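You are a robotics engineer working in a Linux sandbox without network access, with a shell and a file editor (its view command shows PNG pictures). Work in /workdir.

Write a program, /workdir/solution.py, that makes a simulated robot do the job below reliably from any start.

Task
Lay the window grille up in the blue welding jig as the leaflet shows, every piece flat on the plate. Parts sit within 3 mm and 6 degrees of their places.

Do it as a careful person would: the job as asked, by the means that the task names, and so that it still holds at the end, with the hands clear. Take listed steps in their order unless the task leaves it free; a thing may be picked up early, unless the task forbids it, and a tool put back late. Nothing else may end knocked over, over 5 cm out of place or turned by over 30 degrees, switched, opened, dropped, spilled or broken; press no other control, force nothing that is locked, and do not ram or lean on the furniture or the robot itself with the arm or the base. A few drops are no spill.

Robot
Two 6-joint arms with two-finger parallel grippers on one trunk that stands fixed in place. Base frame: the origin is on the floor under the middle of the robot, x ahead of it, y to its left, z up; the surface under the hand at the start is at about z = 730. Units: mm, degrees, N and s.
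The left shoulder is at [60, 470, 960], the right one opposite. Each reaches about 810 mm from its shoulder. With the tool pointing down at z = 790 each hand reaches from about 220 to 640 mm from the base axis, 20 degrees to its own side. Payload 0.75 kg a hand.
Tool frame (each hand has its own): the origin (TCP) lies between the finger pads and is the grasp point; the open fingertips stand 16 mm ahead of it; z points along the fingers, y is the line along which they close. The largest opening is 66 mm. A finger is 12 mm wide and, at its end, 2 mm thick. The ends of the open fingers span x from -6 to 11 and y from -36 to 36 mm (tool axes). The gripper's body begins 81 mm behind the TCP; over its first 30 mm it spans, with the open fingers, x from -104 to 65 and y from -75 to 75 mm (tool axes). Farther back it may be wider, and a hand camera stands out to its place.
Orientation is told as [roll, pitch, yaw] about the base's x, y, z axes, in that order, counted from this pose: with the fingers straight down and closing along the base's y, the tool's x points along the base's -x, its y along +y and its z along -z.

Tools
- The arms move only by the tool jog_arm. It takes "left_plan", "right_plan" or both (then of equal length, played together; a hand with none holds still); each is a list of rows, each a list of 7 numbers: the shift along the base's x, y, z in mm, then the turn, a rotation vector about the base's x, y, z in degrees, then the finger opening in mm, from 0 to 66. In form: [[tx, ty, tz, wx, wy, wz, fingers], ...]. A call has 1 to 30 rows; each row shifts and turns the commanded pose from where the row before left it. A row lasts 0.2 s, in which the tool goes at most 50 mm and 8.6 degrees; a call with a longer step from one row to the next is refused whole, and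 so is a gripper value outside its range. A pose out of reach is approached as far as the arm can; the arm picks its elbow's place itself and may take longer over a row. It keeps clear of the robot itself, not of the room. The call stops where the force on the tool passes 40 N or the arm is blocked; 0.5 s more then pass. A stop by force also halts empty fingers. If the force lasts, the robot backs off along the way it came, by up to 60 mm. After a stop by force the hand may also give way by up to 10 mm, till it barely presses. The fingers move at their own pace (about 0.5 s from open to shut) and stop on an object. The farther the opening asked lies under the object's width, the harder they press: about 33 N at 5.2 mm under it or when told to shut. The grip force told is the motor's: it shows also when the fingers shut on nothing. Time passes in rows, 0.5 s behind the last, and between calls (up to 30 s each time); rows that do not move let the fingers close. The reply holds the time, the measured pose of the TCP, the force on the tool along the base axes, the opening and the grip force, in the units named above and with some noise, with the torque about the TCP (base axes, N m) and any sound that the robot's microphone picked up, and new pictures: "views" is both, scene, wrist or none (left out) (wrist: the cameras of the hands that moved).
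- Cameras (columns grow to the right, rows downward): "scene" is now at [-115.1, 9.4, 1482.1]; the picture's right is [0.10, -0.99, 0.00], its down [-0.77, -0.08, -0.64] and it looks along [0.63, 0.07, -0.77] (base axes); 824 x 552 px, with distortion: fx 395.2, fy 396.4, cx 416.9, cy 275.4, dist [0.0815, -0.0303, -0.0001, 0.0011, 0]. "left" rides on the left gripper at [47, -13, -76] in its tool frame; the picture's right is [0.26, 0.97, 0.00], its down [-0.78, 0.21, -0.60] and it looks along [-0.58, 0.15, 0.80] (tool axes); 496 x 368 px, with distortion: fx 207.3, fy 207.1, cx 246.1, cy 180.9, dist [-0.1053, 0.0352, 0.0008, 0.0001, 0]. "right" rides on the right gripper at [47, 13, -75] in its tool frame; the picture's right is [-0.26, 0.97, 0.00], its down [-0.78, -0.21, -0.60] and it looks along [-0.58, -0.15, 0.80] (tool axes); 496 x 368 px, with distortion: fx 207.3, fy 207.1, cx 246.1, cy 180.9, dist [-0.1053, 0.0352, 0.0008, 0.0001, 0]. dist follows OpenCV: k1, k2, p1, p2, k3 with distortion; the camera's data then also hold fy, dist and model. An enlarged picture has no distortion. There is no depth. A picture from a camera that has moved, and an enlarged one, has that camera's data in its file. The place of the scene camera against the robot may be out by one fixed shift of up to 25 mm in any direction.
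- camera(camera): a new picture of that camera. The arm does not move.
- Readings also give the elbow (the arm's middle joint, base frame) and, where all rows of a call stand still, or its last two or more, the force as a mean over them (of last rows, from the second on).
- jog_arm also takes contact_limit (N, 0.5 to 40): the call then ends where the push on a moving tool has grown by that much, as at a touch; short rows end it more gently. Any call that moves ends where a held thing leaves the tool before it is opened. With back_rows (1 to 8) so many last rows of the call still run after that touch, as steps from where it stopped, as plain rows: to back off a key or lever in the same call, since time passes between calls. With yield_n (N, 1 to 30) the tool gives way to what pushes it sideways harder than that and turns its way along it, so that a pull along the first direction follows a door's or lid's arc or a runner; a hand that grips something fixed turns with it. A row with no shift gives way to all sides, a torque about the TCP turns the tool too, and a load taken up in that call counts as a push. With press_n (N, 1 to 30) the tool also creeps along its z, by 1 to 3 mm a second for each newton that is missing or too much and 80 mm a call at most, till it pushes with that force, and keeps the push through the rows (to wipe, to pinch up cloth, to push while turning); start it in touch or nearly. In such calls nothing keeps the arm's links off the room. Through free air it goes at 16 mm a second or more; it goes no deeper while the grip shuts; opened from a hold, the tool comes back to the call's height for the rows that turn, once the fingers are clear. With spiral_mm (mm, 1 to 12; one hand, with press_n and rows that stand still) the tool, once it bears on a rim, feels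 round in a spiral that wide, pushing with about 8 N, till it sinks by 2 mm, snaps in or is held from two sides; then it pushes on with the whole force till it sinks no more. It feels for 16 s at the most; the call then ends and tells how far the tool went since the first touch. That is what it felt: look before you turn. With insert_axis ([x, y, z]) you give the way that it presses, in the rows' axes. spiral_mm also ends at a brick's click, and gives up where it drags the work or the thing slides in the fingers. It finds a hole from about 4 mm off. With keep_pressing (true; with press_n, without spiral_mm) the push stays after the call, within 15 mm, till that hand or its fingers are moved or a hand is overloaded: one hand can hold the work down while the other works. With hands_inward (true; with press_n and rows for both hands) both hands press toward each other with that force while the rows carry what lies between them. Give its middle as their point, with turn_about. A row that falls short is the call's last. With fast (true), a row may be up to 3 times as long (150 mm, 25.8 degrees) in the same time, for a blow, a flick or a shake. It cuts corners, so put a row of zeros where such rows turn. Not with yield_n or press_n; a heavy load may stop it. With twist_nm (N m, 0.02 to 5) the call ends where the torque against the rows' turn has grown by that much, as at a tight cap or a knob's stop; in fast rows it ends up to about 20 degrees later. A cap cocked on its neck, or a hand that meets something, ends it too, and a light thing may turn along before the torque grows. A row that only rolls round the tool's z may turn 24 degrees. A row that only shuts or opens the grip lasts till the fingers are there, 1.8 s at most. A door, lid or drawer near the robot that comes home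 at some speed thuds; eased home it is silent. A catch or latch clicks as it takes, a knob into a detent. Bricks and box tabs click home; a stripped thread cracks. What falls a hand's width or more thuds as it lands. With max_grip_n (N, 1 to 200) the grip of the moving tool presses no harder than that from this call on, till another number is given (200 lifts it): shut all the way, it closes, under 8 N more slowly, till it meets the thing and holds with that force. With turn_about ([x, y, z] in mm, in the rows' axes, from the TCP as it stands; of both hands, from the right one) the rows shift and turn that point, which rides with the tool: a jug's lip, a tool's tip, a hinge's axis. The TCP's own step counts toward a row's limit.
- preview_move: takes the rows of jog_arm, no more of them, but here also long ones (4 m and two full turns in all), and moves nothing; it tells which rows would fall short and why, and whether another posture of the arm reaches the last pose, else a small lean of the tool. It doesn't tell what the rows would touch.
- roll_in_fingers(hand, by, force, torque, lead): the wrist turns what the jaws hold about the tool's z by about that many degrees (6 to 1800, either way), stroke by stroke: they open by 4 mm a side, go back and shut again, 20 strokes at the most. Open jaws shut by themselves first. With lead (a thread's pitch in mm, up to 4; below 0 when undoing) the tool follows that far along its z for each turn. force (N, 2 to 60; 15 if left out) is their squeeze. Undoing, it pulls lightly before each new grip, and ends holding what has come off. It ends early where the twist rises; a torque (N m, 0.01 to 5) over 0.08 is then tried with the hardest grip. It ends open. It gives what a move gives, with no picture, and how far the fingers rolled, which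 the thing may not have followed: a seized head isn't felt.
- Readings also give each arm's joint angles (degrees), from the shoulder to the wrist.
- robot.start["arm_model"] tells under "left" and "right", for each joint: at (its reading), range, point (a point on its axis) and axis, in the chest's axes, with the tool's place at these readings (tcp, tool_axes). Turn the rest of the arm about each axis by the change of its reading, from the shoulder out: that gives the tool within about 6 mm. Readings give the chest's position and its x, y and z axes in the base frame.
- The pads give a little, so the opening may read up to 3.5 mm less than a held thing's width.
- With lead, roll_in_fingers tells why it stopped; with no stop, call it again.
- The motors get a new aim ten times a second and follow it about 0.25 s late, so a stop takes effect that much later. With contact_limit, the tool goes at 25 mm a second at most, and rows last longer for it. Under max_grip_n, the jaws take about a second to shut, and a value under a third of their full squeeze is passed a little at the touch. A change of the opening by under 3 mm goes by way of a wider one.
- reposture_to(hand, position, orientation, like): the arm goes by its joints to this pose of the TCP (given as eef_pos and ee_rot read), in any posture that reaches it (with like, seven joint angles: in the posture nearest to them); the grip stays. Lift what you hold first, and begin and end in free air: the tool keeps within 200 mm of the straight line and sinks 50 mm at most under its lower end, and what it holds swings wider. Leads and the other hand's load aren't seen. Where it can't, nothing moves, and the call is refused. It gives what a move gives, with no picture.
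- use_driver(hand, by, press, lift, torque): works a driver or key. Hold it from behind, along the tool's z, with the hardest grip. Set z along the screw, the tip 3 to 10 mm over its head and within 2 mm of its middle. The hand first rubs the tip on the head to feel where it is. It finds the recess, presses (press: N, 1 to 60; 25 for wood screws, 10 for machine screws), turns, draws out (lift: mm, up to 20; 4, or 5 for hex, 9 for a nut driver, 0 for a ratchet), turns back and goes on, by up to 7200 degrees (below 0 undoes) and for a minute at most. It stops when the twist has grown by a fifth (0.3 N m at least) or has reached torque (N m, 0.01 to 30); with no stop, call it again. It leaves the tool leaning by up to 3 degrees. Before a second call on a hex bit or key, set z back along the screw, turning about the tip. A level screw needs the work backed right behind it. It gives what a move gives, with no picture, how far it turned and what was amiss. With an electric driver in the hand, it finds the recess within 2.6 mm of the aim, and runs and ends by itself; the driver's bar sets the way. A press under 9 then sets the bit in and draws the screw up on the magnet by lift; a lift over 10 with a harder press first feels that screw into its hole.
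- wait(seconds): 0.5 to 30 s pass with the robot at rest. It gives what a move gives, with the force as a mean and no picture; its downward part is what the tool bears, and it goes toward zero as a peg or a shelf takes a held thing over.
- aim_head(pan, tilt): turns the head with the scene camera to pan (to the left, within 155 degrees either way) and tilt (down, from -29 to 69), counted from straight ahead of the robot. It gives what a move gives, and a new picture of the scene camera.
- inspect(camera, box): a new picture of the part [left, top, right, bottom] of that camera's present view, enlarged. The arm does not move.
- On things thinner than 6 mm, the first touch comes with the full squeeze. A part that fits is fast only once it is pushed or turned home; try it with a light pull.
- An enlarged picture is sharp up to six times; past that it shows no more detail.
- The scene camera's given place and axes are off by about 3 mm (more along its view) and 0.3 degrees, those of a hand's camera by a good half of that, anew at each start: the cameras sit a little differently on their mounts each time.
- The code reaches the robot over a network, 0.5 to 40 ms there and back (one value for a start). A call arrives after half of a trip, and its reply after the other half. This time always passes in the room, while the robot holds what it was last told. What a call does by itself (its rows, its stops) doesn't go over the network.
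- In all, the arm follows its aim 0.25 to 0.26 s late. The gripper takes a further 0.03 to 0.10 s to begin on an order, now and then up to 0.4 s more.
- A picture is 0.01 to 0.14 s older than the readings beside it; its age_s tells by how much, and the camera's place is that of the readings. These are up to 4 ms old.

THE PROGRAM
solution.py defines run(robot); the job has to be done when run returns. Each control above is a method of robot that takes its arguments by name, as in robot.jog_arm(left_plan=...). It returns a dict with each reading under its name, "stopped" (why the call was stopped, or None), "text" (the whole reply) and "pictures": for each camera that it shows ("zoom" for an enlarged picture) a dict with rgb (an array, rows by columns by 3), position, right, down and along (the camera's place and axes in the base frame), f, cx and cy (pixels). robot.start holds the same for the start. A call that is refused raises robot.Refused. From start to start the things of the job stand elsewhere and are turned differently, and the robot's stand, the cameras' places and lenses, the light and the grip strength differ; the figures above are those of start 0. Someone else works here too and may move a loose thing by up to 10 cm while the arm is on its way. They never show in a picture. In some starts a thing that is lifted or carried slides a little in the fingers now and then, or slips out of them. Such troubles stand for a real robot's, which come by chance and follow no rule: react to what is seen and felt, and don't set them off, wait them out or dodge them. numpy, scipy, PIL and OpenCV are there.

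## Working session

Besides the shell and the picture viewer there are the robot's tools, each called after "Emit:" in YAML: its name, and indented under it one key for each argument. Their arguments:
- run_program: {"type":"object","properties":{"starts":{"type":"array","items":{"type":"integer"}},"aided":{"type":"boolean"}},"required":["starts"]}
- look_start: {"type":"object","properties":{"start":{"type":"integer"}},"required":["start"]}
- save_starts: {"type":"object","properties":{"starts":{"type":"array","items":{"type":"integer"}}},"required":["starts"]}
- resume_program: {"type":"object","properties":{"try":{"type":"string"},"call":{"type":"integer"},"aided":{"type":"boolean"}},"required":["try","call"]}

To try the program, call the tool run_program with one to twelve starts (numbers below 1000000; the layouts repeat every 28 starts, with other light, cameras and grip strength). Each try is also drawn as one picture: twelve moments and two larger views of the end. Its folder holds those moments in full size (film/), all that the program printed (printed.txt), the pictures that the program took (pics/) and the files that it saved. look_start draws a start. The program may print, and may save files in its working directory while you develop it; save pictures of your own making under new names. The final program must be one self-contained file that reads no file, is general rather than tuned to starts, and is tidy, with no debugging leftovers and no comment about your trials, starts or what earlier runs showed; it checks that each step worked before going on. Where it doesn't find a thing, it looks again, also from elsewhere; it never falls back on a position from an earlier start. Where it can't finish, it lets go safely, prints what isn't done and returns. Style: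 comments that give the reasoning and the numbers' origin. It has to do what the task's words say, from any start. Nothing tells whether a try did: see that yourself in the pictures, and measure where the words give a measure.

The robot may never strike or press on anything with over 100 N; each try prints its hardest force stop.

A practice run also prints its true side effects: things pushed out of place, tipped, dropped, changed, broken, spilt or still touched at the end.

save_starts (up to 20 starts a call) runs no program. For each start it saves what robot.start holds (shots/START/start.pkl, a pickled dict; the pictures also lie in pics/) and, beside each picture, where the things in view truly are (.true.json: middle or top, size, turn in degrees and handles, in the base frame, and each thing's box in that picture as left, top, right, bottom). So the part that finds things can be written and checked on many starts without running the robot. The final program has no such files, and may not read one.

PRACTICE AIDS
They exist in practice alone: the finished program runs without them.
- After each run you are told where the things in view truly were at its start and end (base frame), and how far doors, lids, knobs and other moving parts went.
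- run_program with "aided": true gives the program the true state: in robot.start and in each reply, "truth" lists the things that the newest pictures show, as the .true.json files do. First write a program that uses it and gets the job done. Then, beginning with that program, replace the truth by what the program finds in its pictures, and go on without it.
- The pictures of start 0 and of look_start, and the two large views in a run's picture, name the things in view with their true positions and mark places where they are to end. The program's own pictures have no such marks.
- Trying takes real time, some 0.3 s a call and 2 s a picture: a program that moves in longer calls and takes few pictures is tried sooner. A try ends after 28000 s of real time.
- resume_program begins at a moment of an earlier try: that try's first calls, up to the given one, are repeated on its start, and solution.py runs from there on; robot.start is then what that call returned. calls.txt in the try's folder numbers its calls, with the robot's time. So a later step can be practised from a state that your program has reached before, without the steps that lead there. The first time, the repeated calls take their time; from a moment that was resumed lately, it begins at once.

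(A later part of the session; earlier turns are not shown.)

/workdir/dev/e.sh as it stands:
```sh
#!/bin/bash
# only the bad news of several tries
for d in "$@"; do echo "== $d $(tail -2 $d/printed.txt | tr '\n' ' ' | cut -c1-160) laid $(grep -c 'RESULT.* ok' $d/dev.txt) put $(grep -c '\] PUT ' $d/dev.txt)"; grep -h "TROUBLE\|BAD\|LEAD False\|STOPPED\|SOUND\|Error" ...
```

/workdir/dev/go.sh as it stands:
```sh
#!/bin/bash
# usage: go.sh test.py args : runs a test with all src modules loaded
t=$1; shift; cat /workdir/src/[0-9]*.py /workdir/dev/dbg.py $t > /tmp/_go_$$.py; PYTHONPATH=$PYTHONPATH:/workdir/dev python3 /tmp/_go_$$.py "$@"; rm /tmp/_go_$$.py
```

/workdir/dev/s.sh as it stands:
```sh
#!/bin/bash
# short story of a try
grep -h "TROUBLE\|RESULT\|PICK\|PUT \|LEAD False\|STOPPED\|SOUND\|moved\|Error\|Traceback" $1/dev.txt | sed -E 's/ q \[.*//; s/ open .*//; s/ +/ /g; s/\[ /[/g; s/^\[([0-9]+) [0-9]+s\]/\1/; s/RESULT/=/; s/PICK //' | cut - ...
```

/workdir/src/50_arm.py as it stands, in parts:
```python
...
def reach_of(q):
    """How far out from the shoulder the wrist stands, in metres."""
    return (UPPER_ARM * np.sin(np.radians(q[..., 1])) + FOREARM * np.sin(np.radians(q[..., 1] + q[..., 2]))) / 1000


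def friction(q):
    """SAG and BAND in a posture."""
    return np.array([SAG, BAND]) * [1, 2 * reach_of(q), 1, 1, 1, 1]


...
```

View /workdir/runs/020_start0/film.png

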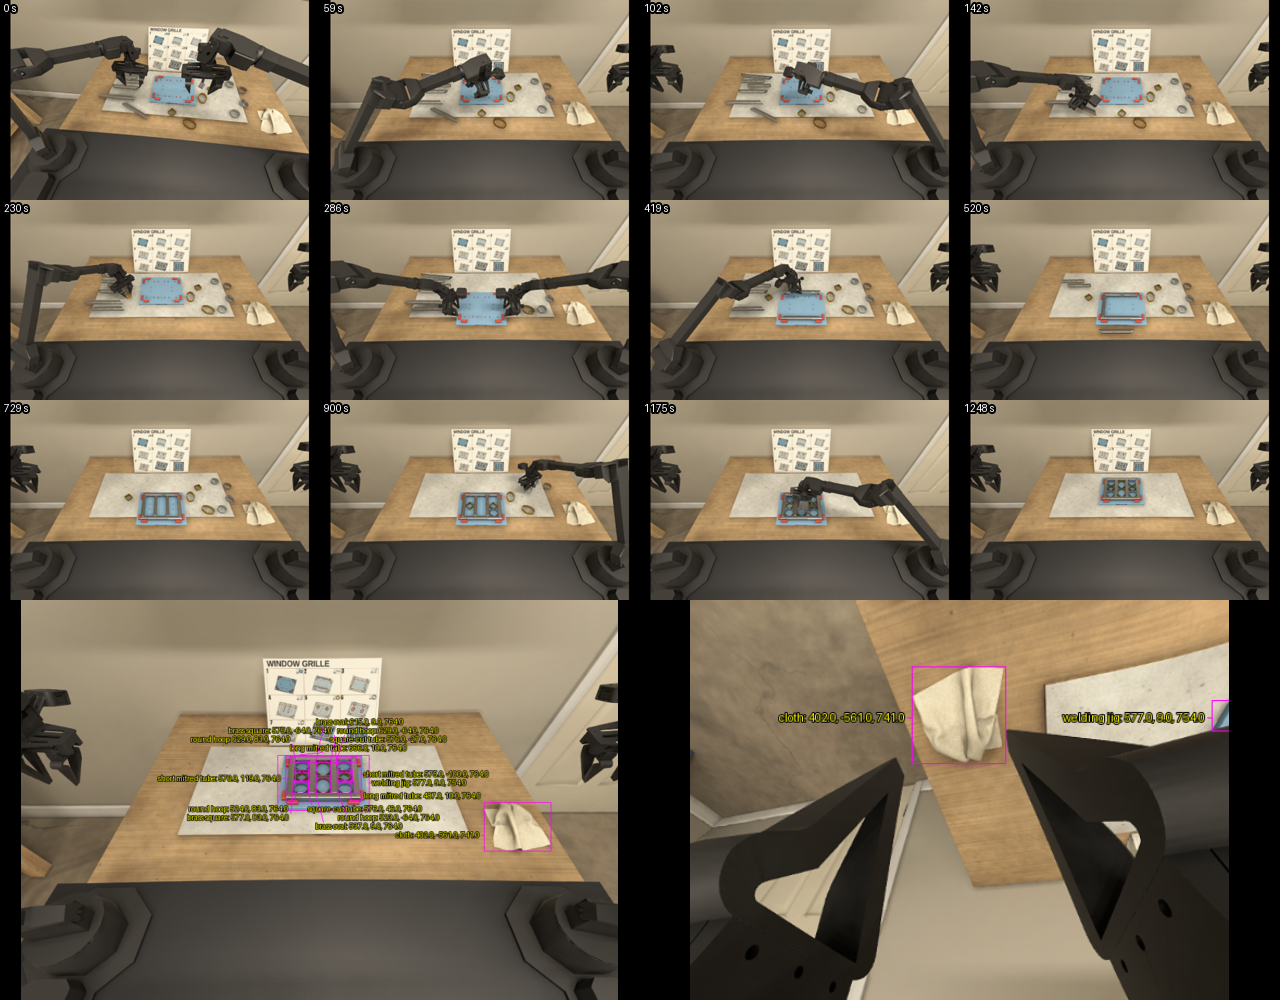

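```bash
cd /workdir; cp solution.py dev/sol_020.py; dev/e.sh runs/020_start{0,8}; dev/s.sh runs/020_start5; echo; dev/s.sh runs/020_start4
```

```text
== runs/020_start0 The grille is laid up. calls 794 time 1248 real 1358  laid 14 put 9
541 RESULT HOOP BAD [2.6 0.0 0.4] [-0.4 2.6 0.4];
== runs/020_start8 The grille is laid up. calls 806 time 1230 real 1327  laid 14 put 5
182 RESULT LONG BAD [3.6 0.2 0.0] [3.6 0.4 -0.2];278 RESULT LONG BAD [1.2 0.1 2.8] [-1.1 -0.2 -1.1];303 RESULT LONG BAD [1.6 0.3 7.6] [1.3 0.9 1.1];307 TROUBLE the long mitred tube is not under the hand;674 RESULT OVAL BAD [2.6 0.9 0.1] [0.8 2.5 0.0];
39 left SHORT(327,119,760 y86 t90) roll 0 lean 5 w20
54 TROUBLE there is no room to put the short mitred tube down
61 PUT SHORT(371,56,772 y-90 t0)
69 right OVAL(376,-98,772 y-129 t0) roll 0 lean 5 w52
83 PUT OVAL(506,-247,772 y-135 t0)
91 left SHORT(393,57,772 y90 t90) roll 0 lean 5 w20
103 TROUBLE there is no room to put the short mitred tube down
111 PUT SHORT(312,154,760 y-90 t0)
118 left SHORT(323,157,760 y90 t90) roll 0 lean 10 w20
140 PUT SHORT(511,285,772 y-75 t0)
172 moved [421.4 7.0 774.1 0.1 0.1 90.2]
181 left LONG(454,303,773 y-90 t0) roll 0 lean 5 w20
219 = LONG ok [1.1 0.1 -0.4] [1.0 -0.5 -0.9]
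219 left LONG(725,258,772 y-93 t0) roll -30 lean 15 w20
238 PUT LONG(444,304,772 y-105 t0)
246 left LONG(450,307,772 y-104 t0) roll 0 lean 25 w20
274 = LONG ok [0.8 0.1 -0.1] [-0.3 0.7 -0.2]
274 left SHORT(560,303,773 y-90 t0) roll 0 lean 5 w20
311 LEAD False
332 LEAD False
354 LEAD False
354 TROUBLE the short mitred tube does not go into its place
361 PUT SHORT(440,345,772 y60 t0)
368 left SHORT(439,342,772 y60 t0) roll 0 lean 10 w20
398 = SHORT ok [1.7 0.0 0.1] [-0.2 1.7 -0.1]
398 left SHORT(525,286,772 y100 t90) roll 0 lean -0 w20
419 PUT SHORT(382,-50,784 y-90 t0)
426 right SHORT(389,-46,786 y-90 t68) roll 20 lean -0 w20
446 PUT SHORT(631,-340,772 y-45 t0)
462 left SHORT(564,716,760 y-90 t90) roll 0 lean 5 w20
465 TROUBLE the short mitred tube is not where it was
481 left SHORT(564,716,760 y-90 t90) roll 0 lean -15 w20
483 TROUBLE the short mitred tube is not where it was
498 left SHORT(564,716,760 y-90 t90) roll 0 lean 5 w20
501 TROUBLE the short mitred tube is not where it was
510 TROUBLE no hand can get at a short mitred tube
516 TROUBLE no hand can get at a short mitred tube

39 left LONG(462,206,761 y-90 t0) roll 0 lean 5 w20
55 TROUBLE there is no room to put the long mitred tube down
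61 PUT LONG(424,157,761 y-105 t0)
70 left BAR(514,205,761 y90 t0) roll 0 lean 5 w20
87 PUT BAR(506,267,761 y75 t0)
96 left SHORT(565,234,761 y-98 t0) roll 0 lean 5 w20
113 PUT SHORT(603,239,761 y-75 t0)
122 left SHORT(336,178,757 y35 t7) roll 0 lean 5 w20
140 PUT SHORT(317,286,749 y-90 t0)
149 right OVAL(381,-196,761 y-147 t0) roll 0 lean 5 w52
166 PUT OVAL(303,-244,749 y-120 t0)
174 right SQUARE(368,-94,761 y72 t3) roll 0 lean 5 w38
189 PUT SQUARE(525,-315,761 y30 t0)
197 left LONG(420,157,761 y-105 t0) roll 0 lean -0 w20
206 TROUBLE there is no room to put the long mitred tube down
212 PUT LONG(413,208,761 y-90 t0)
220 left LONG(409,208,761 y-91 t0) roll 0 lean -10 w20
233 TROUBLE there is no room to put the long mitred tube down
239 PUT LONG(413,226,761 y-90 t0)
247 left LONG(409,226,761 y-91 t0) roll 0 lean -5 w20
259 TROUBLE there is no room to put the long mitred tube down
265 PUT LONG(411,214,761 y-90 t0)
297 moved [425.5 -11.0 762.5 0.2 0.1 90.0]
307 left LONG(393,251,766 y-98 t2) roll 0 lean 5 w20
347 = LONG ok [0.4 0.0 -0.4] [-0.4 -0.0 -0.6]
347 left LONG(672,205,761 y-90 t0) roll -20 lean 10 w20
368 PUT LONG(267,75,749 y-89 t0)
377 right LONG(265,75,749 y-90 t0) roll 0 lean 25 w20
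413 = LONG ok [1.1 0.1 0.1] [1.1 0.1 -0.0]
413 left SHORT(312,281,749 y-91 t0) roll 0 lean 5 w20
445 = SHORT ok [0.2 0.0 -0.0] [-0.1 -0.2 -0.0]
445 left SHORT(588,144,761 y-75 t0) roll 0 lean 15 w20
464 PUT SHORT(262,74,749 y91 t0)
472 right SHORT(261,74,749 y91 t0) roll 0 lean 5 w20
500 = SHORT ok [0.9 0.0 0.7] [0.2 -0.9 -0.3]
500 left BAR(502,265,761 y-106 t1) roll 0 lean -0 w20
529 = BAR ok [0.1 0.0 0.1] [0.0 0.1 -0.0]
529 TROUBLE no hand can get at a square-cut tube
538 TROUBLE no hand can get at a square-cut tube
544 TROUBLE no hand can get at a square-cut tube
550 left BAR(722,194,762 y89 t0) roll -30 lean 5 w20
562 TROUBLE the fingers missed the square-cut tube
```

```bash
cd /workdir && awk -F'[][ ]' '$2>=39 && $2<=69' runs/020_start5/dev.txt | grep -v "jig: hand\|checkpoint" | sed 's/ sd \[.*\]//; s/survey jig.*//' | cut -c1-150 | tail -22; sed -n '55,63p' runs/020_start5/calls.txt | cut -c1-200
```

```text
[48 142s]    slide 1 miss [-0.6  0.9  0.2  0.5 -0.1  0.2] F [-2.2  1.4  2.3] w 35.1
[49 142s]    slide 1 miss [-0.4  0.3  0.2  0.1  0.2  0.1] F [-3.3  6.4  2.4] w 35.1
[50 144s]    slide 1 miss [ 2.1 -1.2  0.9 -0.3 -0.4  0.1] F [-0.9  1.6  2.3] w 35.1
[51 145s]    slide 1 miss [-2.4  0.9 -1.2  0.3  0.2  0.0] F [-3.9  5.1  2.7] w 35.1
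[52 146s]    fingers 0 -> 19.2 grip 32.9
[54 148s]    fit grasp s [ 84] seen 372 d [-0.3  1.3 -1.6  0.7 -0.9  0.1] #1
[54 148s]    tip in part [ 2.0 -4.7  0.5] roll 89.1 lean 8.4
[54 148s] PUTTING left roll 89
[54 148s] TROUBLE there is no room to put the short mitred tube down
[54 148s]    fit last s [ 84] seen 372 d [-0.3  1.3 -1.6  0.7 -0.9  0.1] #2
[54 148s] PUTTING left roll 89
[55 154s]    travel miss [ 1.8 -0.2  1.4  0.2 -0.5  0.3]
[56 154s]    fit grasp s [ 71] seen 365 d [ 0.9 -0.5 -1.1 -0.2 -0.2 -0.4] #3
[56 154s]    tip in part [ 1.6 -6.1  0.8] roll 88.9 lean 2.6
[57 156s]    slide 1 miss [-0.5 -2.5  1.6 -0.1 -0.4 -0.2] F [-3.9  7.2  3.8] w 19.2
[58 156s]    slide 1 miss [ 0.2 -1.6  0.8 -0.1 -0.3 -0.1] F [-2.4  7.5  3.2] w 19.2
[59 158s]    fingers 25.2 -> 25.2 grip 0.0
[60 161s]    slide 1 miss [-0.1 -1.6  0.1 -0.1  0.1 -0.3] F [ 3.2 -7.5 -6.6] w 25.2
[61 162s] PUT SHORT(371,56,772 y-90 t0)
[63 170s]    travel miss [ 0.5  0.1 -0.8 -0.0  0.4 -0.1]
[69 170s] 
[69 170s] PICK right OVAL(376,-98,772 y-129 t0) roll 0 lean 5 w52 open 66 tip [ 0.0  0.0 -2.0] q [49.0 59.3 61.2  0.1 65.7 -1.7]
55 154.4 s jog_arm
56 154.4 s inspect
57 155.6 s jog_arm
58 156.5 s jog_arm
59 158.4 s jog_arm
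60 160.6 s jog_arm
61 162.3 s jog_arm
62 163.2 s jog_arm
63 169.5 s jog_arm
```

```bash
cd /workdir && awk -F'[][ ]' '$2>=550' runs/020_start4/dev.txt | grep -v "jig: hand\|checkpoint" | sed 's/ sd \[.*\]//; s/survey jig.*//' | cut -c1-170 | tail -16; awk -F'[][ ]' '$2>=219 && $2<=234' runs/020_start5/dev.txt | grep -v "jig: hand\|checkpoint" | sed 's/ sd \[.*\]//; s/survey jig.*//' | cut -c1-170 | tail -16
```

```text
[550 981s] 
[550 981s] PICK left BAR(722,194,762 y89 t0) roll -30 lean 5 w20 open 34 tip [-60.0   1.6   0.9] q [ -20.3   79.1   26.4   10.0   44.7 -111.0]
[552 1012s]    travel miss [ 1.9 -0.9  0.4  0.1  0.1 -0.0]
[554 1012s]    fit before grasp s [ 77] seen 258 d [ 3.2  2.6  1.4  0.5  0.4  0.4] #78
[555 1014s]    slide 1 miss [ 0.9  1.1  1.8 -0.0 -0.4  0.1] F [-17.5   7.0   3.0] w 33.2
[556 1014s]    slide 1 miss [ 1.0  0.2  3.9  0.1 -0.4 -0.2] F [ 3.5 -1.6  1.3] w 33.2
[557 1015s]    slide 1 miss [-1.3 -0.8 -0.8 -0.3 -0.3 -0.2] F [-15.8   5.6   3.2] w 33.2
[558 1016s]    slide 1 miss [-0.5  1.6 -3.0  0.2  0.1  0.2] F [13.8 -6.1 -4.4] w 33.2
[559 1017s]    slide 1 miss [-1.0  0.7 -2.0  0.2  0.3  0.2] F [20.0 -7.2 -4.2] w 33.2
[560 1018s]    slide 1 miss [ 2.1 -2.4  2.9 -0.5 -0.3  0.1] F [-10.7   5.0   3.4] w 33.2
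[561 1019s]    slide 1 miss [-1.2  1.5 -1.7  0.4  0.1 -0.1] F [-17.5   8.4   2.9] w 33.2
[562 1020s]    fingers 0 -> 0.1 grip 21.9
[562 1020s] TROUBLE the fingers missed the square-cut tube
[562 1020s]    fit last s [ 77] seen 258 d [ 3.2  2.6  1.4  0.5  0.4  0.4] #79
[220 451s]    travel miss [ -7.4  -1.7 -12.2  -0.1  -0.1  -1.0]
[222 451s]    fit before grasp s [ 76] seen 505 d [-2.1  0.0 -4.1 -0.2  0.7  0.1] #25
[223 452s]    slide 1 miss [-5.8 -1.1 -7.2 -0.2  0.4 -0.7] F [22.8 -5.3 -4.3] w 33.9
[224 453s]    slide 1 miss [-1.9 -0.2 -3.4  0.1  0.4 -0.2] F [22.1 -5.2 -3.7] w 33.9
[225 454s]    slide 1 miss [ 1.0  0.4  0.5 -0.1 -0.2  0.2] F [ 9.6 -2.1 -3.4] w 33.9
[226 455s]    slide 1 miss [ 0.8  0.3 -0.0 -0.1 -0.3  0.1] F [-9.6  2.9  3.1] w 33.9
[227 456s]    slide 1 miss [-0.7  0.6 -2.4  0.2  0.3 -0.1] F [ 2.3 -1.9  2.3] w 33.9
[228 458s]    slide 1 miss [-2.7  0.3 -4.8  0.1  0.8  0.1] F [-0.5  0.9  2.7] w 33.9
[229 459s]    slide 1 miss [-1.5 -1.1 -0.7 -0.2  0.4 -0.4] F [-8.3  2.6  3.5] w 33.9
[230 460s]    fingers 0 -> 20.8 grip 31.3
[232 462s]    fit grasp s [ 66] seen 378 d [ 2.2  0.0 -4.7  0.7  1.6 -1.3] #26
[232 462s]    tip in part [-1.2  0.2  5.8] roll -1.6 lean 14.9
[232 462s] PUTTING left roll -2
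[233 469s]    travel miss [ -8.0   1.4 -14.2  -0.4   0.9  -0.6]
[234 469s]    fit grasp s [ 73] seen 392 d [-0.1  0.5 -2.5  2.7  0.0 -0.1] #27
[234 469s]    tip in part [-1.1  0.3  8.3] roll -2.2 lean 17.6
```

```bash
cd /workdir && cat > dev/u5.py <<'EOF'
for run in sys.argv[1:]:
  R=[l.split() for l in open(run+'/lag.txt')]
  for side in ('left','right'):
    A=np.array([[float(x) for x in r[4:]] for r in R if r[1] in('rise','travel') and r[2]==side])
    if len(A)<10: continue
    q,lag,slack=A[:,:6],A[:,6:12],A[:,12:18]
    sag=np.array([friction(x)[0] for x in q]); band=np.array([friction(x)[1] for x in q])
    out=[]; keep=reach_of(q)>0.35
    for k in range(6):
        for sg in(1,-1):
            m=(slack[:,k]*sg>0.9*band[:,k])&keep
            e=(lag-sag-sg*band)[m,k]
            out.append('%5.2f'%np.median(e)+('~%.2f'%(1.48*np.median(abs(e-np.median(e)))) if k in(1,2) else '') if m.sum()>3 else '  -  '+'     '*(k in(1,2)))
        out.append('|')
    print(run[5:],side[0],len(A),' '.join(out))
EOF
dev/go.sh dev/u5.py runs/020_start*; awk -F'[][ ]' '$2>=160 && $2<=182 || $2>=262 && $2<=307' runs/020_start8/dev.txt | grep  "in hand\|laid\|RESULT\|LEAD\|LAY\|PICK\|TROUB\|fit last" | sed 's/ sd \[.*\]//; s/survey jig.*//' | cut -c1-130
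```

```text
020_start0 l 72 -0.09  0.12 |  0.04~0.20  0.06~0.20 | -0.07~0.31 -0.13~0.21 | -0.07  0.12 |  0.05  0.12 | -0.01 -0.03 |
020_start0 r 91 -0.11  0.09 |  0.07~0.11  0.13~0.15 | -0.09~0.20 -0.06~0.31 |  0.09  0.16 |  0.02  0.06 | -0.02 -0.13 |
020_start4 l 85 -0.06  0.10 | -0.03~0.24  0.10~0.22 | -0.06~0.24 -0.02~0.29 |  0.03  0.14 | -0.08  0.07 | -0.04 -0.02 |
020_start4 r 35 -0.04  0.03 |  0.05~0.18  0.09~0.28 | -0.03~0.18 -0.06~0.40 |  0.14  0.18 | -0.06  0.04 | -0.17 -0.01 |
020_start5 l 80 -0.10 -0.08 |  0.22~0.49 -0.10~0.90 |  2.26~1.77  2.69~1.70 |  0.17  0.16 | -2.91 -1.99 |  0.11  0.07 |
020_start5 r 23 -0.04  0.03 |  0.03~0.12 -0.01~0.10 | -0.10~0.12 -0.10~0.32 |  0.11  0.16 |  0.09  0.00 | -0.10 -0.01 |
020_start8 l 86 -0.17  0.09 |  0.03~0.18  0.02~0.23 | -0.16~0.27  0.10~0.34 | -0.03  0.12 | -0.07  0.08 | -0.04 -0.08 |
020_start8 r 70 -0.05  0.06 |  0.02~0.17  0.02~0.18 | -0.14~0.30 -0.09~0.25 | -0.01  0.09 | -0.07 -0.03 |  0.04 -0.09 |
[166 330s] LAY left LONG [  0.0 -89.5] side [ 0.0 -1.0] q [-44.1  56.3  60.9  -3.8  66.7 -44.6]
[170 337s]    in hand: off [-0.7  1.9 34.9 -0.6  1.3 -0.4] top 38.6
[178 344s]    in hand: off [ 0.3  1.1  1.7  0.1  0.7 -0.3] top 4.2
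[178 344s] LEAD True
[182 347s]    fit laid s [ 80  72] seen 945 d [-3.6 -0.4 -0.2  0.0 -0.1  0.2] #15
[182 347s]    fit laid s [ 75  72] seen 952 d [-3.7 -0.4 -5.6 -0.3 -0.2  0.1] #16
[182 347s] RESULT LONG BAD [ 3.6  0.2  0.0] [ 3.6  0.4 -0.2]
[182 347s] PICK left LONG(407,101,786 y-0 t0) roll 0 lean 5 w20 open 35 tip [ 0.0 -0.0 -3.0] q [-47.9  51.7  73.7   3.9  51.2 127.
[268 472s]    in hand: off [ 1.1 -1.5 -0.5  0.2  1.2  0.0] top 3.0
[271 473s]    in hand: off [ 2.3 -1.6 -1.5  0.2  1.1  0.0] top 1.8
[274 474s]    in hand: off [-0.3 -1.6 -1.2  0.2  1.2  0.1] top 2.2
[274 474s] LEAD True
[278 478s]    fit laid s [ 60  72] seen 690 d [-1.0  0.3 -0.1  0.1 -0.1 -0.3] #32
[278 478s]    fit laid s [ 68  78] seen 525 d [ 1.1  0.2 -6.1  0.5 -1.9 -0.1] #33
[278 478s] RESULT LONG BAD [ 1.2  0.1  2.8] [-1.1 -0.2 -1.1]
[278 478s] PICK right LONG(411,-79,785 y180 t2) roll 0 lean 15 w20 open 35 tip [ 0.0  0.0 -3.0] q [  54.8   54.4   70.9  -20.1   4
[288 490s] LAY right LONG [  0.0  89.5] side [ 0.0  1.0] q [  54.5   53.1   69.0  -17.7   51.2 -117.4]
[291 492s]    in hand: off [ 0.0  0.9 33.6  0.3 -0.5 -0.2] top 35.6
[299 499s]    in hand: off [ 0.8 -1.6  1.7 -0.7  0.9  0.1] top 4.4
[299 499s] LEAD True
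[303 503s]    fit laid s [ 58  31] seen 695 d [-0.1 -0.0 -0.1  0.2 -0.1  0.1] #38
[303 503s]    fit laid s [ 53  71] seen 605 d [-1.3 -0.9 -3.9 -4.3 -2.8 -0.4] #39
[303 503s] RESULT LONG BAD [ 1.6  0.3  7.6] [ 1.3  0.9  1.1]
[303 503s] PICK right LONG(409,-80,788 y179 t5) roll 0 lean 5 w20 open 35 tip [ 0.0  0.0 -3.0] q [  53.1   58.9   59.8  -11.5   61
[307 508s] TROUBLE the long mitred tube is not under the hand
[307 508s]    fit last s [ 41] seen 515 d [-1.2 -0.8  0.6 -0.7  1.3 -0.5] #40
```

```bash
cd /workdir && ls src dev runs && wc -l src/* && cat src/00* src/10* src/20* src/30*
```

```text
dev:
an1.py
an2.py
an3.py
an4.py
an5.py
b1.py
base0.py
calarm.pkl
calarm.py
calarm2.py
caljig.py
dbg.py
e.sh
e1.py
e2.py
e3.py
e4.py
e5.py
e6.py
fake.py
fing.pkl
fing.py
fing2.py
go.sh
kin0.py
left_id.npz
mont.py
plot.py
right_id.npz
s.sh
servo0.py
sol_020.py
st.py
t1.py
t2.py
t3.py
t4.py
t5.py
t6.py
t7.py
tail.py
u1.py
u2.py
u3.py
u4.py
u5.py
vis0.py
x1.py
x2.py
x3.py
x4.py
xarm.py

runs:
002_start1
004_start0
005_start2
006_start2
007_start2
008_start2
009_start0
009_start2
009_start5
009_start8
010_start8
011_start8
012_start8
013_start8
014_start8
015_start0
016_start0
017_start0
018_start0
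019_start0
019_start1
019_start10
019_start11
019_start2
019_start3
019_start4
019_start5
019_start6
019_start7
019_start8
019_start9
020_start0
020_start4
020_start5
020_start8

src:
10_geometry.py
20_shapes.py
30_kinematics.py
40_vision.py
45_finding.py
50_arm.py
55_planning.py
60_job.py
   71 src/10_geometry.py
  155 src/20_shapes.py
   61 src/30_kinematics.py
  262 src/40_vision.py
  242 src/45_finding.py
  287 src/50_arm.py
  258 src/55_planning.py
  570 src/60_job.py
 1906 total
import itertools

import cv2
import numpy as np
from scipy import ndimage
from scipy.spatial import ConvexHull
from scipy.spatial.transform import Rotation

inv = np.linalg.inv
norm = np.linalg.norm


# ----------------------------------------------------------------------------------------------
# Poses: 4 x 4 matrices in mm; angles in degrees.
# ----------------------------------------------------------------------------------------------

def shift(x=0.0, y=0.0, z=0.0):
    pose = np.eye(4)
    pose[:3, 3] = x, y, z
    return pose


def turn(x=0.0, y=0.0, z=0.0):
    """The pose that turns by this rotation vector."""
    pose = np.eye(4)
    pose[:3, :3] = cv2.Rodrigues(np.radians(np.array([x, y, z], float)))[0]
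    return pose


def motion(v):
    """A shift and a rotation vector, six numbers, as a pose."""
    return shift(*v[:3]) @ turn(*v[3:])


def numbers(pose):
    """The reverse of motion()."""
    return np.r_[pose[:3, 3], Rotation.from_matrix(pose[:3, :3]).as_rotvec(degrees=True)]


def nudged(pose, v):
    """The pose shifted along, and turned in its place about, the outer frame's axes."""
    return shift(*(pose[:3, 3] + v[:3])) @ turn(*v[3:]) @ shift(*-pose[:3, 3]) @ pose


def gap(start, end):
    """The six numbers with which nudged() takes start to end."""
    return np.r_[end[:3, 3] - start[:3, 3], numbers(end @ inv(start))[3:]]


def carry(pose, points):
    """Points taken through a pose, or through a stack of poses."""
    points = np.asarray(points, float)
    if pose.ndim == 2:
        return points @ pose[:3, :3].T + pose[:3, 3]
    return points @ pose[..., :3, :3].swapaxes(-1, -2) + pose[..., None, :3, 3]


def heading(pose):
    return np.degrees(np.arctan2(pose[1, 0], pose[0, 0]))


def tilt(pose):
    return np.degrees(np.arccos(np.clip(abs(pose[2, 2]), 0, 1)))


def unit(v):
    return v / np.maximum(norm(v, axis=-1, keepdims=True), 1e-9)


def corners(x, y, z):
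    return np.array(list(itertools.product(x, y, z)), float)


# ----------------------------------------------------------------------------------------------
# Shapes. The sizes were measured in enlarged pictures of the parts, the jig and the gripper.
# ----------------------------------------------------------------------------------------------

class Shape:
    """A rigid thing: convex solids that hide what lies behind them, and edges that may show.

    An edge is its two ends and the normals of the two faces that meet in it.
    """

    def __init__(self, solids, edges=None, creases=True):
        hulls = [ConvexHull(points) for points in solids]
        self.solids = [hull.points[hull.vertices] for hull in hulls]
        self.points = np.concatenate(self.solids)
        self.radius = norm(self.points, axis=1).max()
        faces = [np.unique(hull.equations.round(5), axis=0) for hull in hulls]
        most = max(map(len, faces))
        self.planes = np.array([np.resize(face, (most, 4)) for face in faces])
        if edges is None:
            edges = [[*hull.points[np.delete(hull.simplices[i], k)], *hull.equations[[i, j], :3]]
                     for hull in hulls for i, others in enumerate(hull.neighbors)
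                     for k, j in enumerate(others) if i < j]
        edges = np.array(edges, float)
        bend = np.degrees(np.arccos(np.clip((edges[:, 2] * edges[:, 3]).sum(1), -1, 1)))
        self.edges, bend = edges[bend > 1], bend[bend > 1]
        # How surely an edge shows where it is no outline: a chamfer's often does not, a facet's never.
        self.sharp = creases * np.select([bend > 50, bend > 40], [1, 0.35])

    def hides(self, points, eye, margin):
        """Which points (in the shape's own frame) cannot be seen from the eye, or each from its own."""
        rays = unit(eye - points)
        near = np.flatnonzero(norm(np.cross(points, rays), axis=1) < self.radius + 2)
        hidden = np.zeros(len(points), bool)
        at_point, at_eye = (np.moveaxis(self.planes[..., :3] @ ends.T, -1, 0) + self.planes[..., 3] - margin
                            for ends in (points[near], eye[near] if eye.ndim > 1 else eye[None]))
        cross = at_point / (at_point - at_eye + 1e-12)
        enter = np.where(at_point > 0, np.where(at_eye > 0, 2, cross), 0).max(-1)
        leave = np.where(at_eye > 0, cross, 1).min(-1)
        hidden[near] = (enter < leave).any(-1)
        return hidden


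def tube_shape(length, mitred):
    """Along x; a mitred tube has its long side at +y. Its round edges look like chamfers of 1.25 mm."""
    def ends(section):
        reach = np.outer(length / 2 - mitred * (10 - section[:, 1]), [1, 0, 0])
        return section - reach, section + reach

    solids = [np.concatenate(ends(np.r_[corners([0], (-10, 10), (-8.75, 8.75)), corners([0], (-8.75, 8.75), (-10, 10))]))]
    # The bore's edges at the ends keep the outline from being mistaken for them.
    mouths = [[mouth[i - 1], mouth[i], unit(np.array([sign, -mitred, 0])), -unit((mouth[i - 1] + mouth[i]) * [0, 1, 1])]
              for sign, mouth in zip((-1, 1), ends(np.c_[np.zeros(4), square(8.5)])) for i in range(4)]
    return Shape(solids, np.r_[Shape(solids).edges, mouths])


def ring_shape(outer, inner):
    """A strip 20 mm high between two anticlockwise outlines."""
    up, solids, edges = np.array([0, 0, 1.0]), [], []
    loops = [np.c_[outline, np.zeros(len(outline))] for outline in (outer, inner)]
    for i in range(len(outer)):
        solids.append([loop[k] + up * z for loop in loops for k in (i - 1, i) for z in (-10, 10)])
        for loop, out in zip(loops, (1, -1)):
            before, a, b = loop[i - 2], loop[i - 1], loop[i]
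            wall = out * unit(np.cross(b - a, up))
            edges += [[a + up * z, b + up * z, wall, np.sign(z) * up] for z in (-10, 10)]
            edges.append([a - up * 10, a + up * 10, wall, out * unit(np.cross(a - before, up))])
    return Shape(solids, edges)


def ellipse(a, b, count=40):
    angles = np.arange(count) * 2 * np.pi / count
    return np.c_[a * np.cos(angles), b * np.sin(angles)]


def square(half):
    return np.array([[1, 1], [-1, 1], [-1, -1], [1, -1]]) * half


def box_shape(x, y, z):
    return Shape([corners(x, y, z)])


def pin_shape(radius, height):
    rings = [(1, 0), (1, height - radius), (0.8, height - 0.4 * radius), (0.35, height - 0.06 * radius)]
    return Shape([np.concatenate([np.c_[ellipse(radius * k, radius * k, 10), np.full(10, z)]
                                  for k, z in rings])])


class Kind:
    """A sort of part. Its frame is in its middle, with z up when it lies as it has to."""

    def __init__(self, name, count, shape, width, spins, rolls=(0, 180)):
        self.name, self.count, self.shape, self.width = name, count, shape, width
        self.is_tube = width == 20
        self.is_mitred = self.is_tube and len(spins) == 1
        self.is_round = len(spins) > 4
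        self.spins = np.array([turn(z=angle) for angle in spins])
        self.flips = np.array([turn(y=angle) if self.is_mitred else turn(x=angle) for angle in rolls])
        self.body = [(shape, np.eye(4))]

    def upright(self, pose):
        """Of the poses that look the same, the one whose z points up the most."""
        alike = pose @ self.flips
        return alike[np.argmax(alike[:, 2, 2])]


LONG = Kind("long mitred tube", 2, tube_shape(238.3, True), 20, [0])
SHORT = Kind("short mitred tube", 2, tube_shape(197.3, True), 20, [0])
BAR = Kind("square-cut tube", 2, tube_shape(157, False), 20, [0, 180], (0, 90, 180, 270))
SQUARE = Kind("brass square", 2, ring_shape(square(18.7), square(17)), 38, [0, 90, 180, 270])
HOOP = Kind("round hoop", 4, ring_shape(ellipse(25.85, 25.85), ellipse(24, 24)), 52, range(0, 360, 15))
OVAL = Kind("brass oval", 2, ring_shape(ellipse(38.85, 25.85), ellipse(37, 24)), 52, [0, 180])
KINDS = [LONG, SHORT, BAR, SQUARE, HOOP, OVAL]           # in the order of the leaflet's steps

# The jig's frame is in the middle of the plate's top, with x along its long side. Plate and job
# board are each 12 mm thick; the board's frame is in the middle of its top.
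SLAB = 12.0
SIGNS = list(itertools.product((-1, 1), (-1, 1)))
PLATE = Shape([np.r_[corners((-145, 145), (-125, 125), (-SLAB, -1)),
                     corners((-144.2, 144.2), (-124.2, 124.2), [0])]])
BLOCK = Shape([np.r_[corners((-18, 18), (-7, 7), (0, 8)), corners((-14, 14), (-3, 3), [12])]])
STOP_PIN, SQUARE_PIN = pin_shape(2.5, 8.2), pin_shape(2.0, 7.3)
BLOCK_PLACES = ([shift(i * 98.2, j * 107.05) for i, j in SIGNS]
                + [shift(i * 127.4, j * 77.9) @ turn(z=90) for i, j in SIGNS])
JIG = ([(PLATE, np.eye(4))] + [(BLOCK, place) for place in BLOCK_PLACES]
       + [(STOP_PIN, shift(i * x, j * 76.4)) for i, j in SIGNS for x in (23.6, 49.5, 96.75)]
       + [(SQUARE_PIN, shift(i * 73.1, j * 18.57)) for i, j in SIGNS])
BOARD_HALF = np.array([430.0, 200.0])
BOARD = [(box_shape((-430, 430), (-200, 200), (-SLAB, 0)), np.eye(4))]

# One finger in the tool's frame, with y counted outward from its gripping face: a pointed blade
# on a thick root. Each row is a section: its z, then its span in x and in y.
FINGER_SECTIONS = [(16, -0.7, 9.3, 0, 1.4), (-15, -11.3, 15.5, 2.9, 15), (-38, -18, 19, 5, 20),
                   (-48, -19, 29, 6, 24.5), (-81, -21, 21, 7, 25)]
FINGER_SOLIDS = {side: [np.concatenate([corners((x0, x1), (side * y0, side * y1), [z]) for z, x0, x1, y0, y1 in rows])
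                        for rows in (FINGER_SECTIONS[:2], FINGER_SECTIONS[1:3], FINGER_SECTIONS[2:])]
                 for side in (-1, 1)}
FINGERS = {side: Shape(solids) for side, solids in FINGER_SOLIDS.items()}
BLADES = {side: Shape(solids[:1], creases=False) for side, solids in FINGER_SOLIDS.items()}
TIP = np.array([4.3, 0.0, 16.0])                          # midway between the fingertips
# The rest of the hand: the fingers' rail, the bracket at -x, the camera at +x and the wrist.
PALM = Shape([corners((-32, 32), (-75, 75), (-115, -81)), corners((-104, 0), (-28, 28), (-150, -81)),
              corners((32, 65), (-26, 26), (-100, -68)), corners((-38, 38), (-38, 38), (-235, -115))])
LINK = box_shape((-30, 330), (-38, 38), (-38, 38))


def placed(body, pose):
    """A body (a list of shapes with their poses) moved as a whole."""
    return [(shape, pose @ place) for shape, place in body]


def finger_body(opening, shapes=FINGERS):
    return [(shapes[side], shift(y=side * opening / 2)) for side in (-1, 1)]


# ----------------------------------------------------------------------------------------------
# Kinematics. The arm is a waist, a shoulder, an elbow and a roll-pitch-roll wrist whose axes meet
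# in one point, so it can be solved in closed form. The lengths follow from robot.start["arm_model"]
# and the angles are counted my own way: all zero has the upper arm upright, the forearm in line
# with it and the hand in line with the forearm.
# ----------------------------------------------------------------------------------------------

SHOULDERS = {"left": np.array([60.0, 470.0, 960.0]), "right": np.array([60.0, -470.0, 960.0])}
UPPER_ARM, FOREARM, HAND = 305.9, 300.0, 199.8
DOWN = turn(y=180)                       # the tool's axes when its orientation reads [0, 0, 0]
FLANGE = turn(y=90)[:3, :3]              # the tool's axes in those of the last joint
# Some degrees inside the joints' stops; an elbow bent by under 16 degrees has no say in the reach.
JOINT_LOW = np.array([-150, -60, 16, -100, 12, -168])
JOINT_HIGH = np.array([150, 80, 135, 100, 120, 168])


def about(axis, degrees):
    """Rotation matrices about a coordinate axis, for any array of angles."""
    c, s = np.cos(np.radians(degrees)), np.sin(np.radians(degrees))
    i, j = (axis + 1) % 3, (axis + 2) % 3
    m = np.zeros(np.shape(degrees) + (3, 3))
    m[..., axis, axis] = 1
    m[..., i, i], m[..., i, j], m[..., j, i], m[..., j, j] = c, -s, s, c
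    return m


def forward(side, q):
    """The tool's pose at joint angles q (six numbers, or rows of six)."""
    q = np.asarray(q, float)
    upper = about(2, q[..., 0]) @ about(1, q[..., 1])
    fore = upper @ about(1, q[..., 2] - 90)
    hand = fore @ about(0, q[..., 3]) @ about(1, q[..., 4]) @ about(0, q[..., 5])
    pose = np.zeros(q.shape[:-1] + (4, 4))
    pose[..., :3, :3] = hand @ FLANGE
    pose[..., :3, 3] = (SHOULDERS[side] + upper[..., 2] * UPPER_ARM + fore[..., 0] * FOREARM
                        + hand[..., 0] * HAND)
    pose[..., 3, 3] = 1
    return pose


def joints(side, pose):
    """The joint angles, elbow up, for a pose or a stack of poses; beyond reach the elbow is 0."""
    w = pose[..., :3, 3] - pose[..., :3, 2] * HAND - SHOULDERS[side]
    cosine = ((w * w).sum(-1) - UPPER_ARM ** 2 - FOREARM ** 2) / (2 * UPPER_ARM * FOREARM)
    elbow = np.arccos(np.clip(cosine, -1, 1))
    waist = np.degrees(np.arctan2(w[..., 1], w[..., 0]))
    shoulder = np.degrees(np.arctan2(np.hypot(w[..., 0], w[..., 1]), w[..., 2])
                          - np.arctan2(FOREARM * np.sin(elbow), UPPER_ARM + FOREARM * np.cos(elbow)))
    elbow = np.degrees(elbow)
    fore = about(2, waist) @ about(1, shoulder + elbow - 90)
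    m = fore.swapaxes(-1, -2) @ pose[..., :3, :3] @ FLANGE.T
    wrist = [np.arctan2(m[..., 1, 0], -m[..., 2, 0]), np.arccos(np.clip(m[..., 0, 0], -1, 1)),
             np.arctan2(m[..., 0, 1], m[..., 0, 2])]
    return np.stack([waist, shoulder, elbow, *np.degrees(wrist)], -1)


def leeway(q):
    """How far the joint nearest to its limit is from it; below 0 the pose is out of reach."""
    return np.minimum(q - JOINT_LOW, JOINT_HIGH - q).min(-1)cat: 'src/00*': No such file or directory
```

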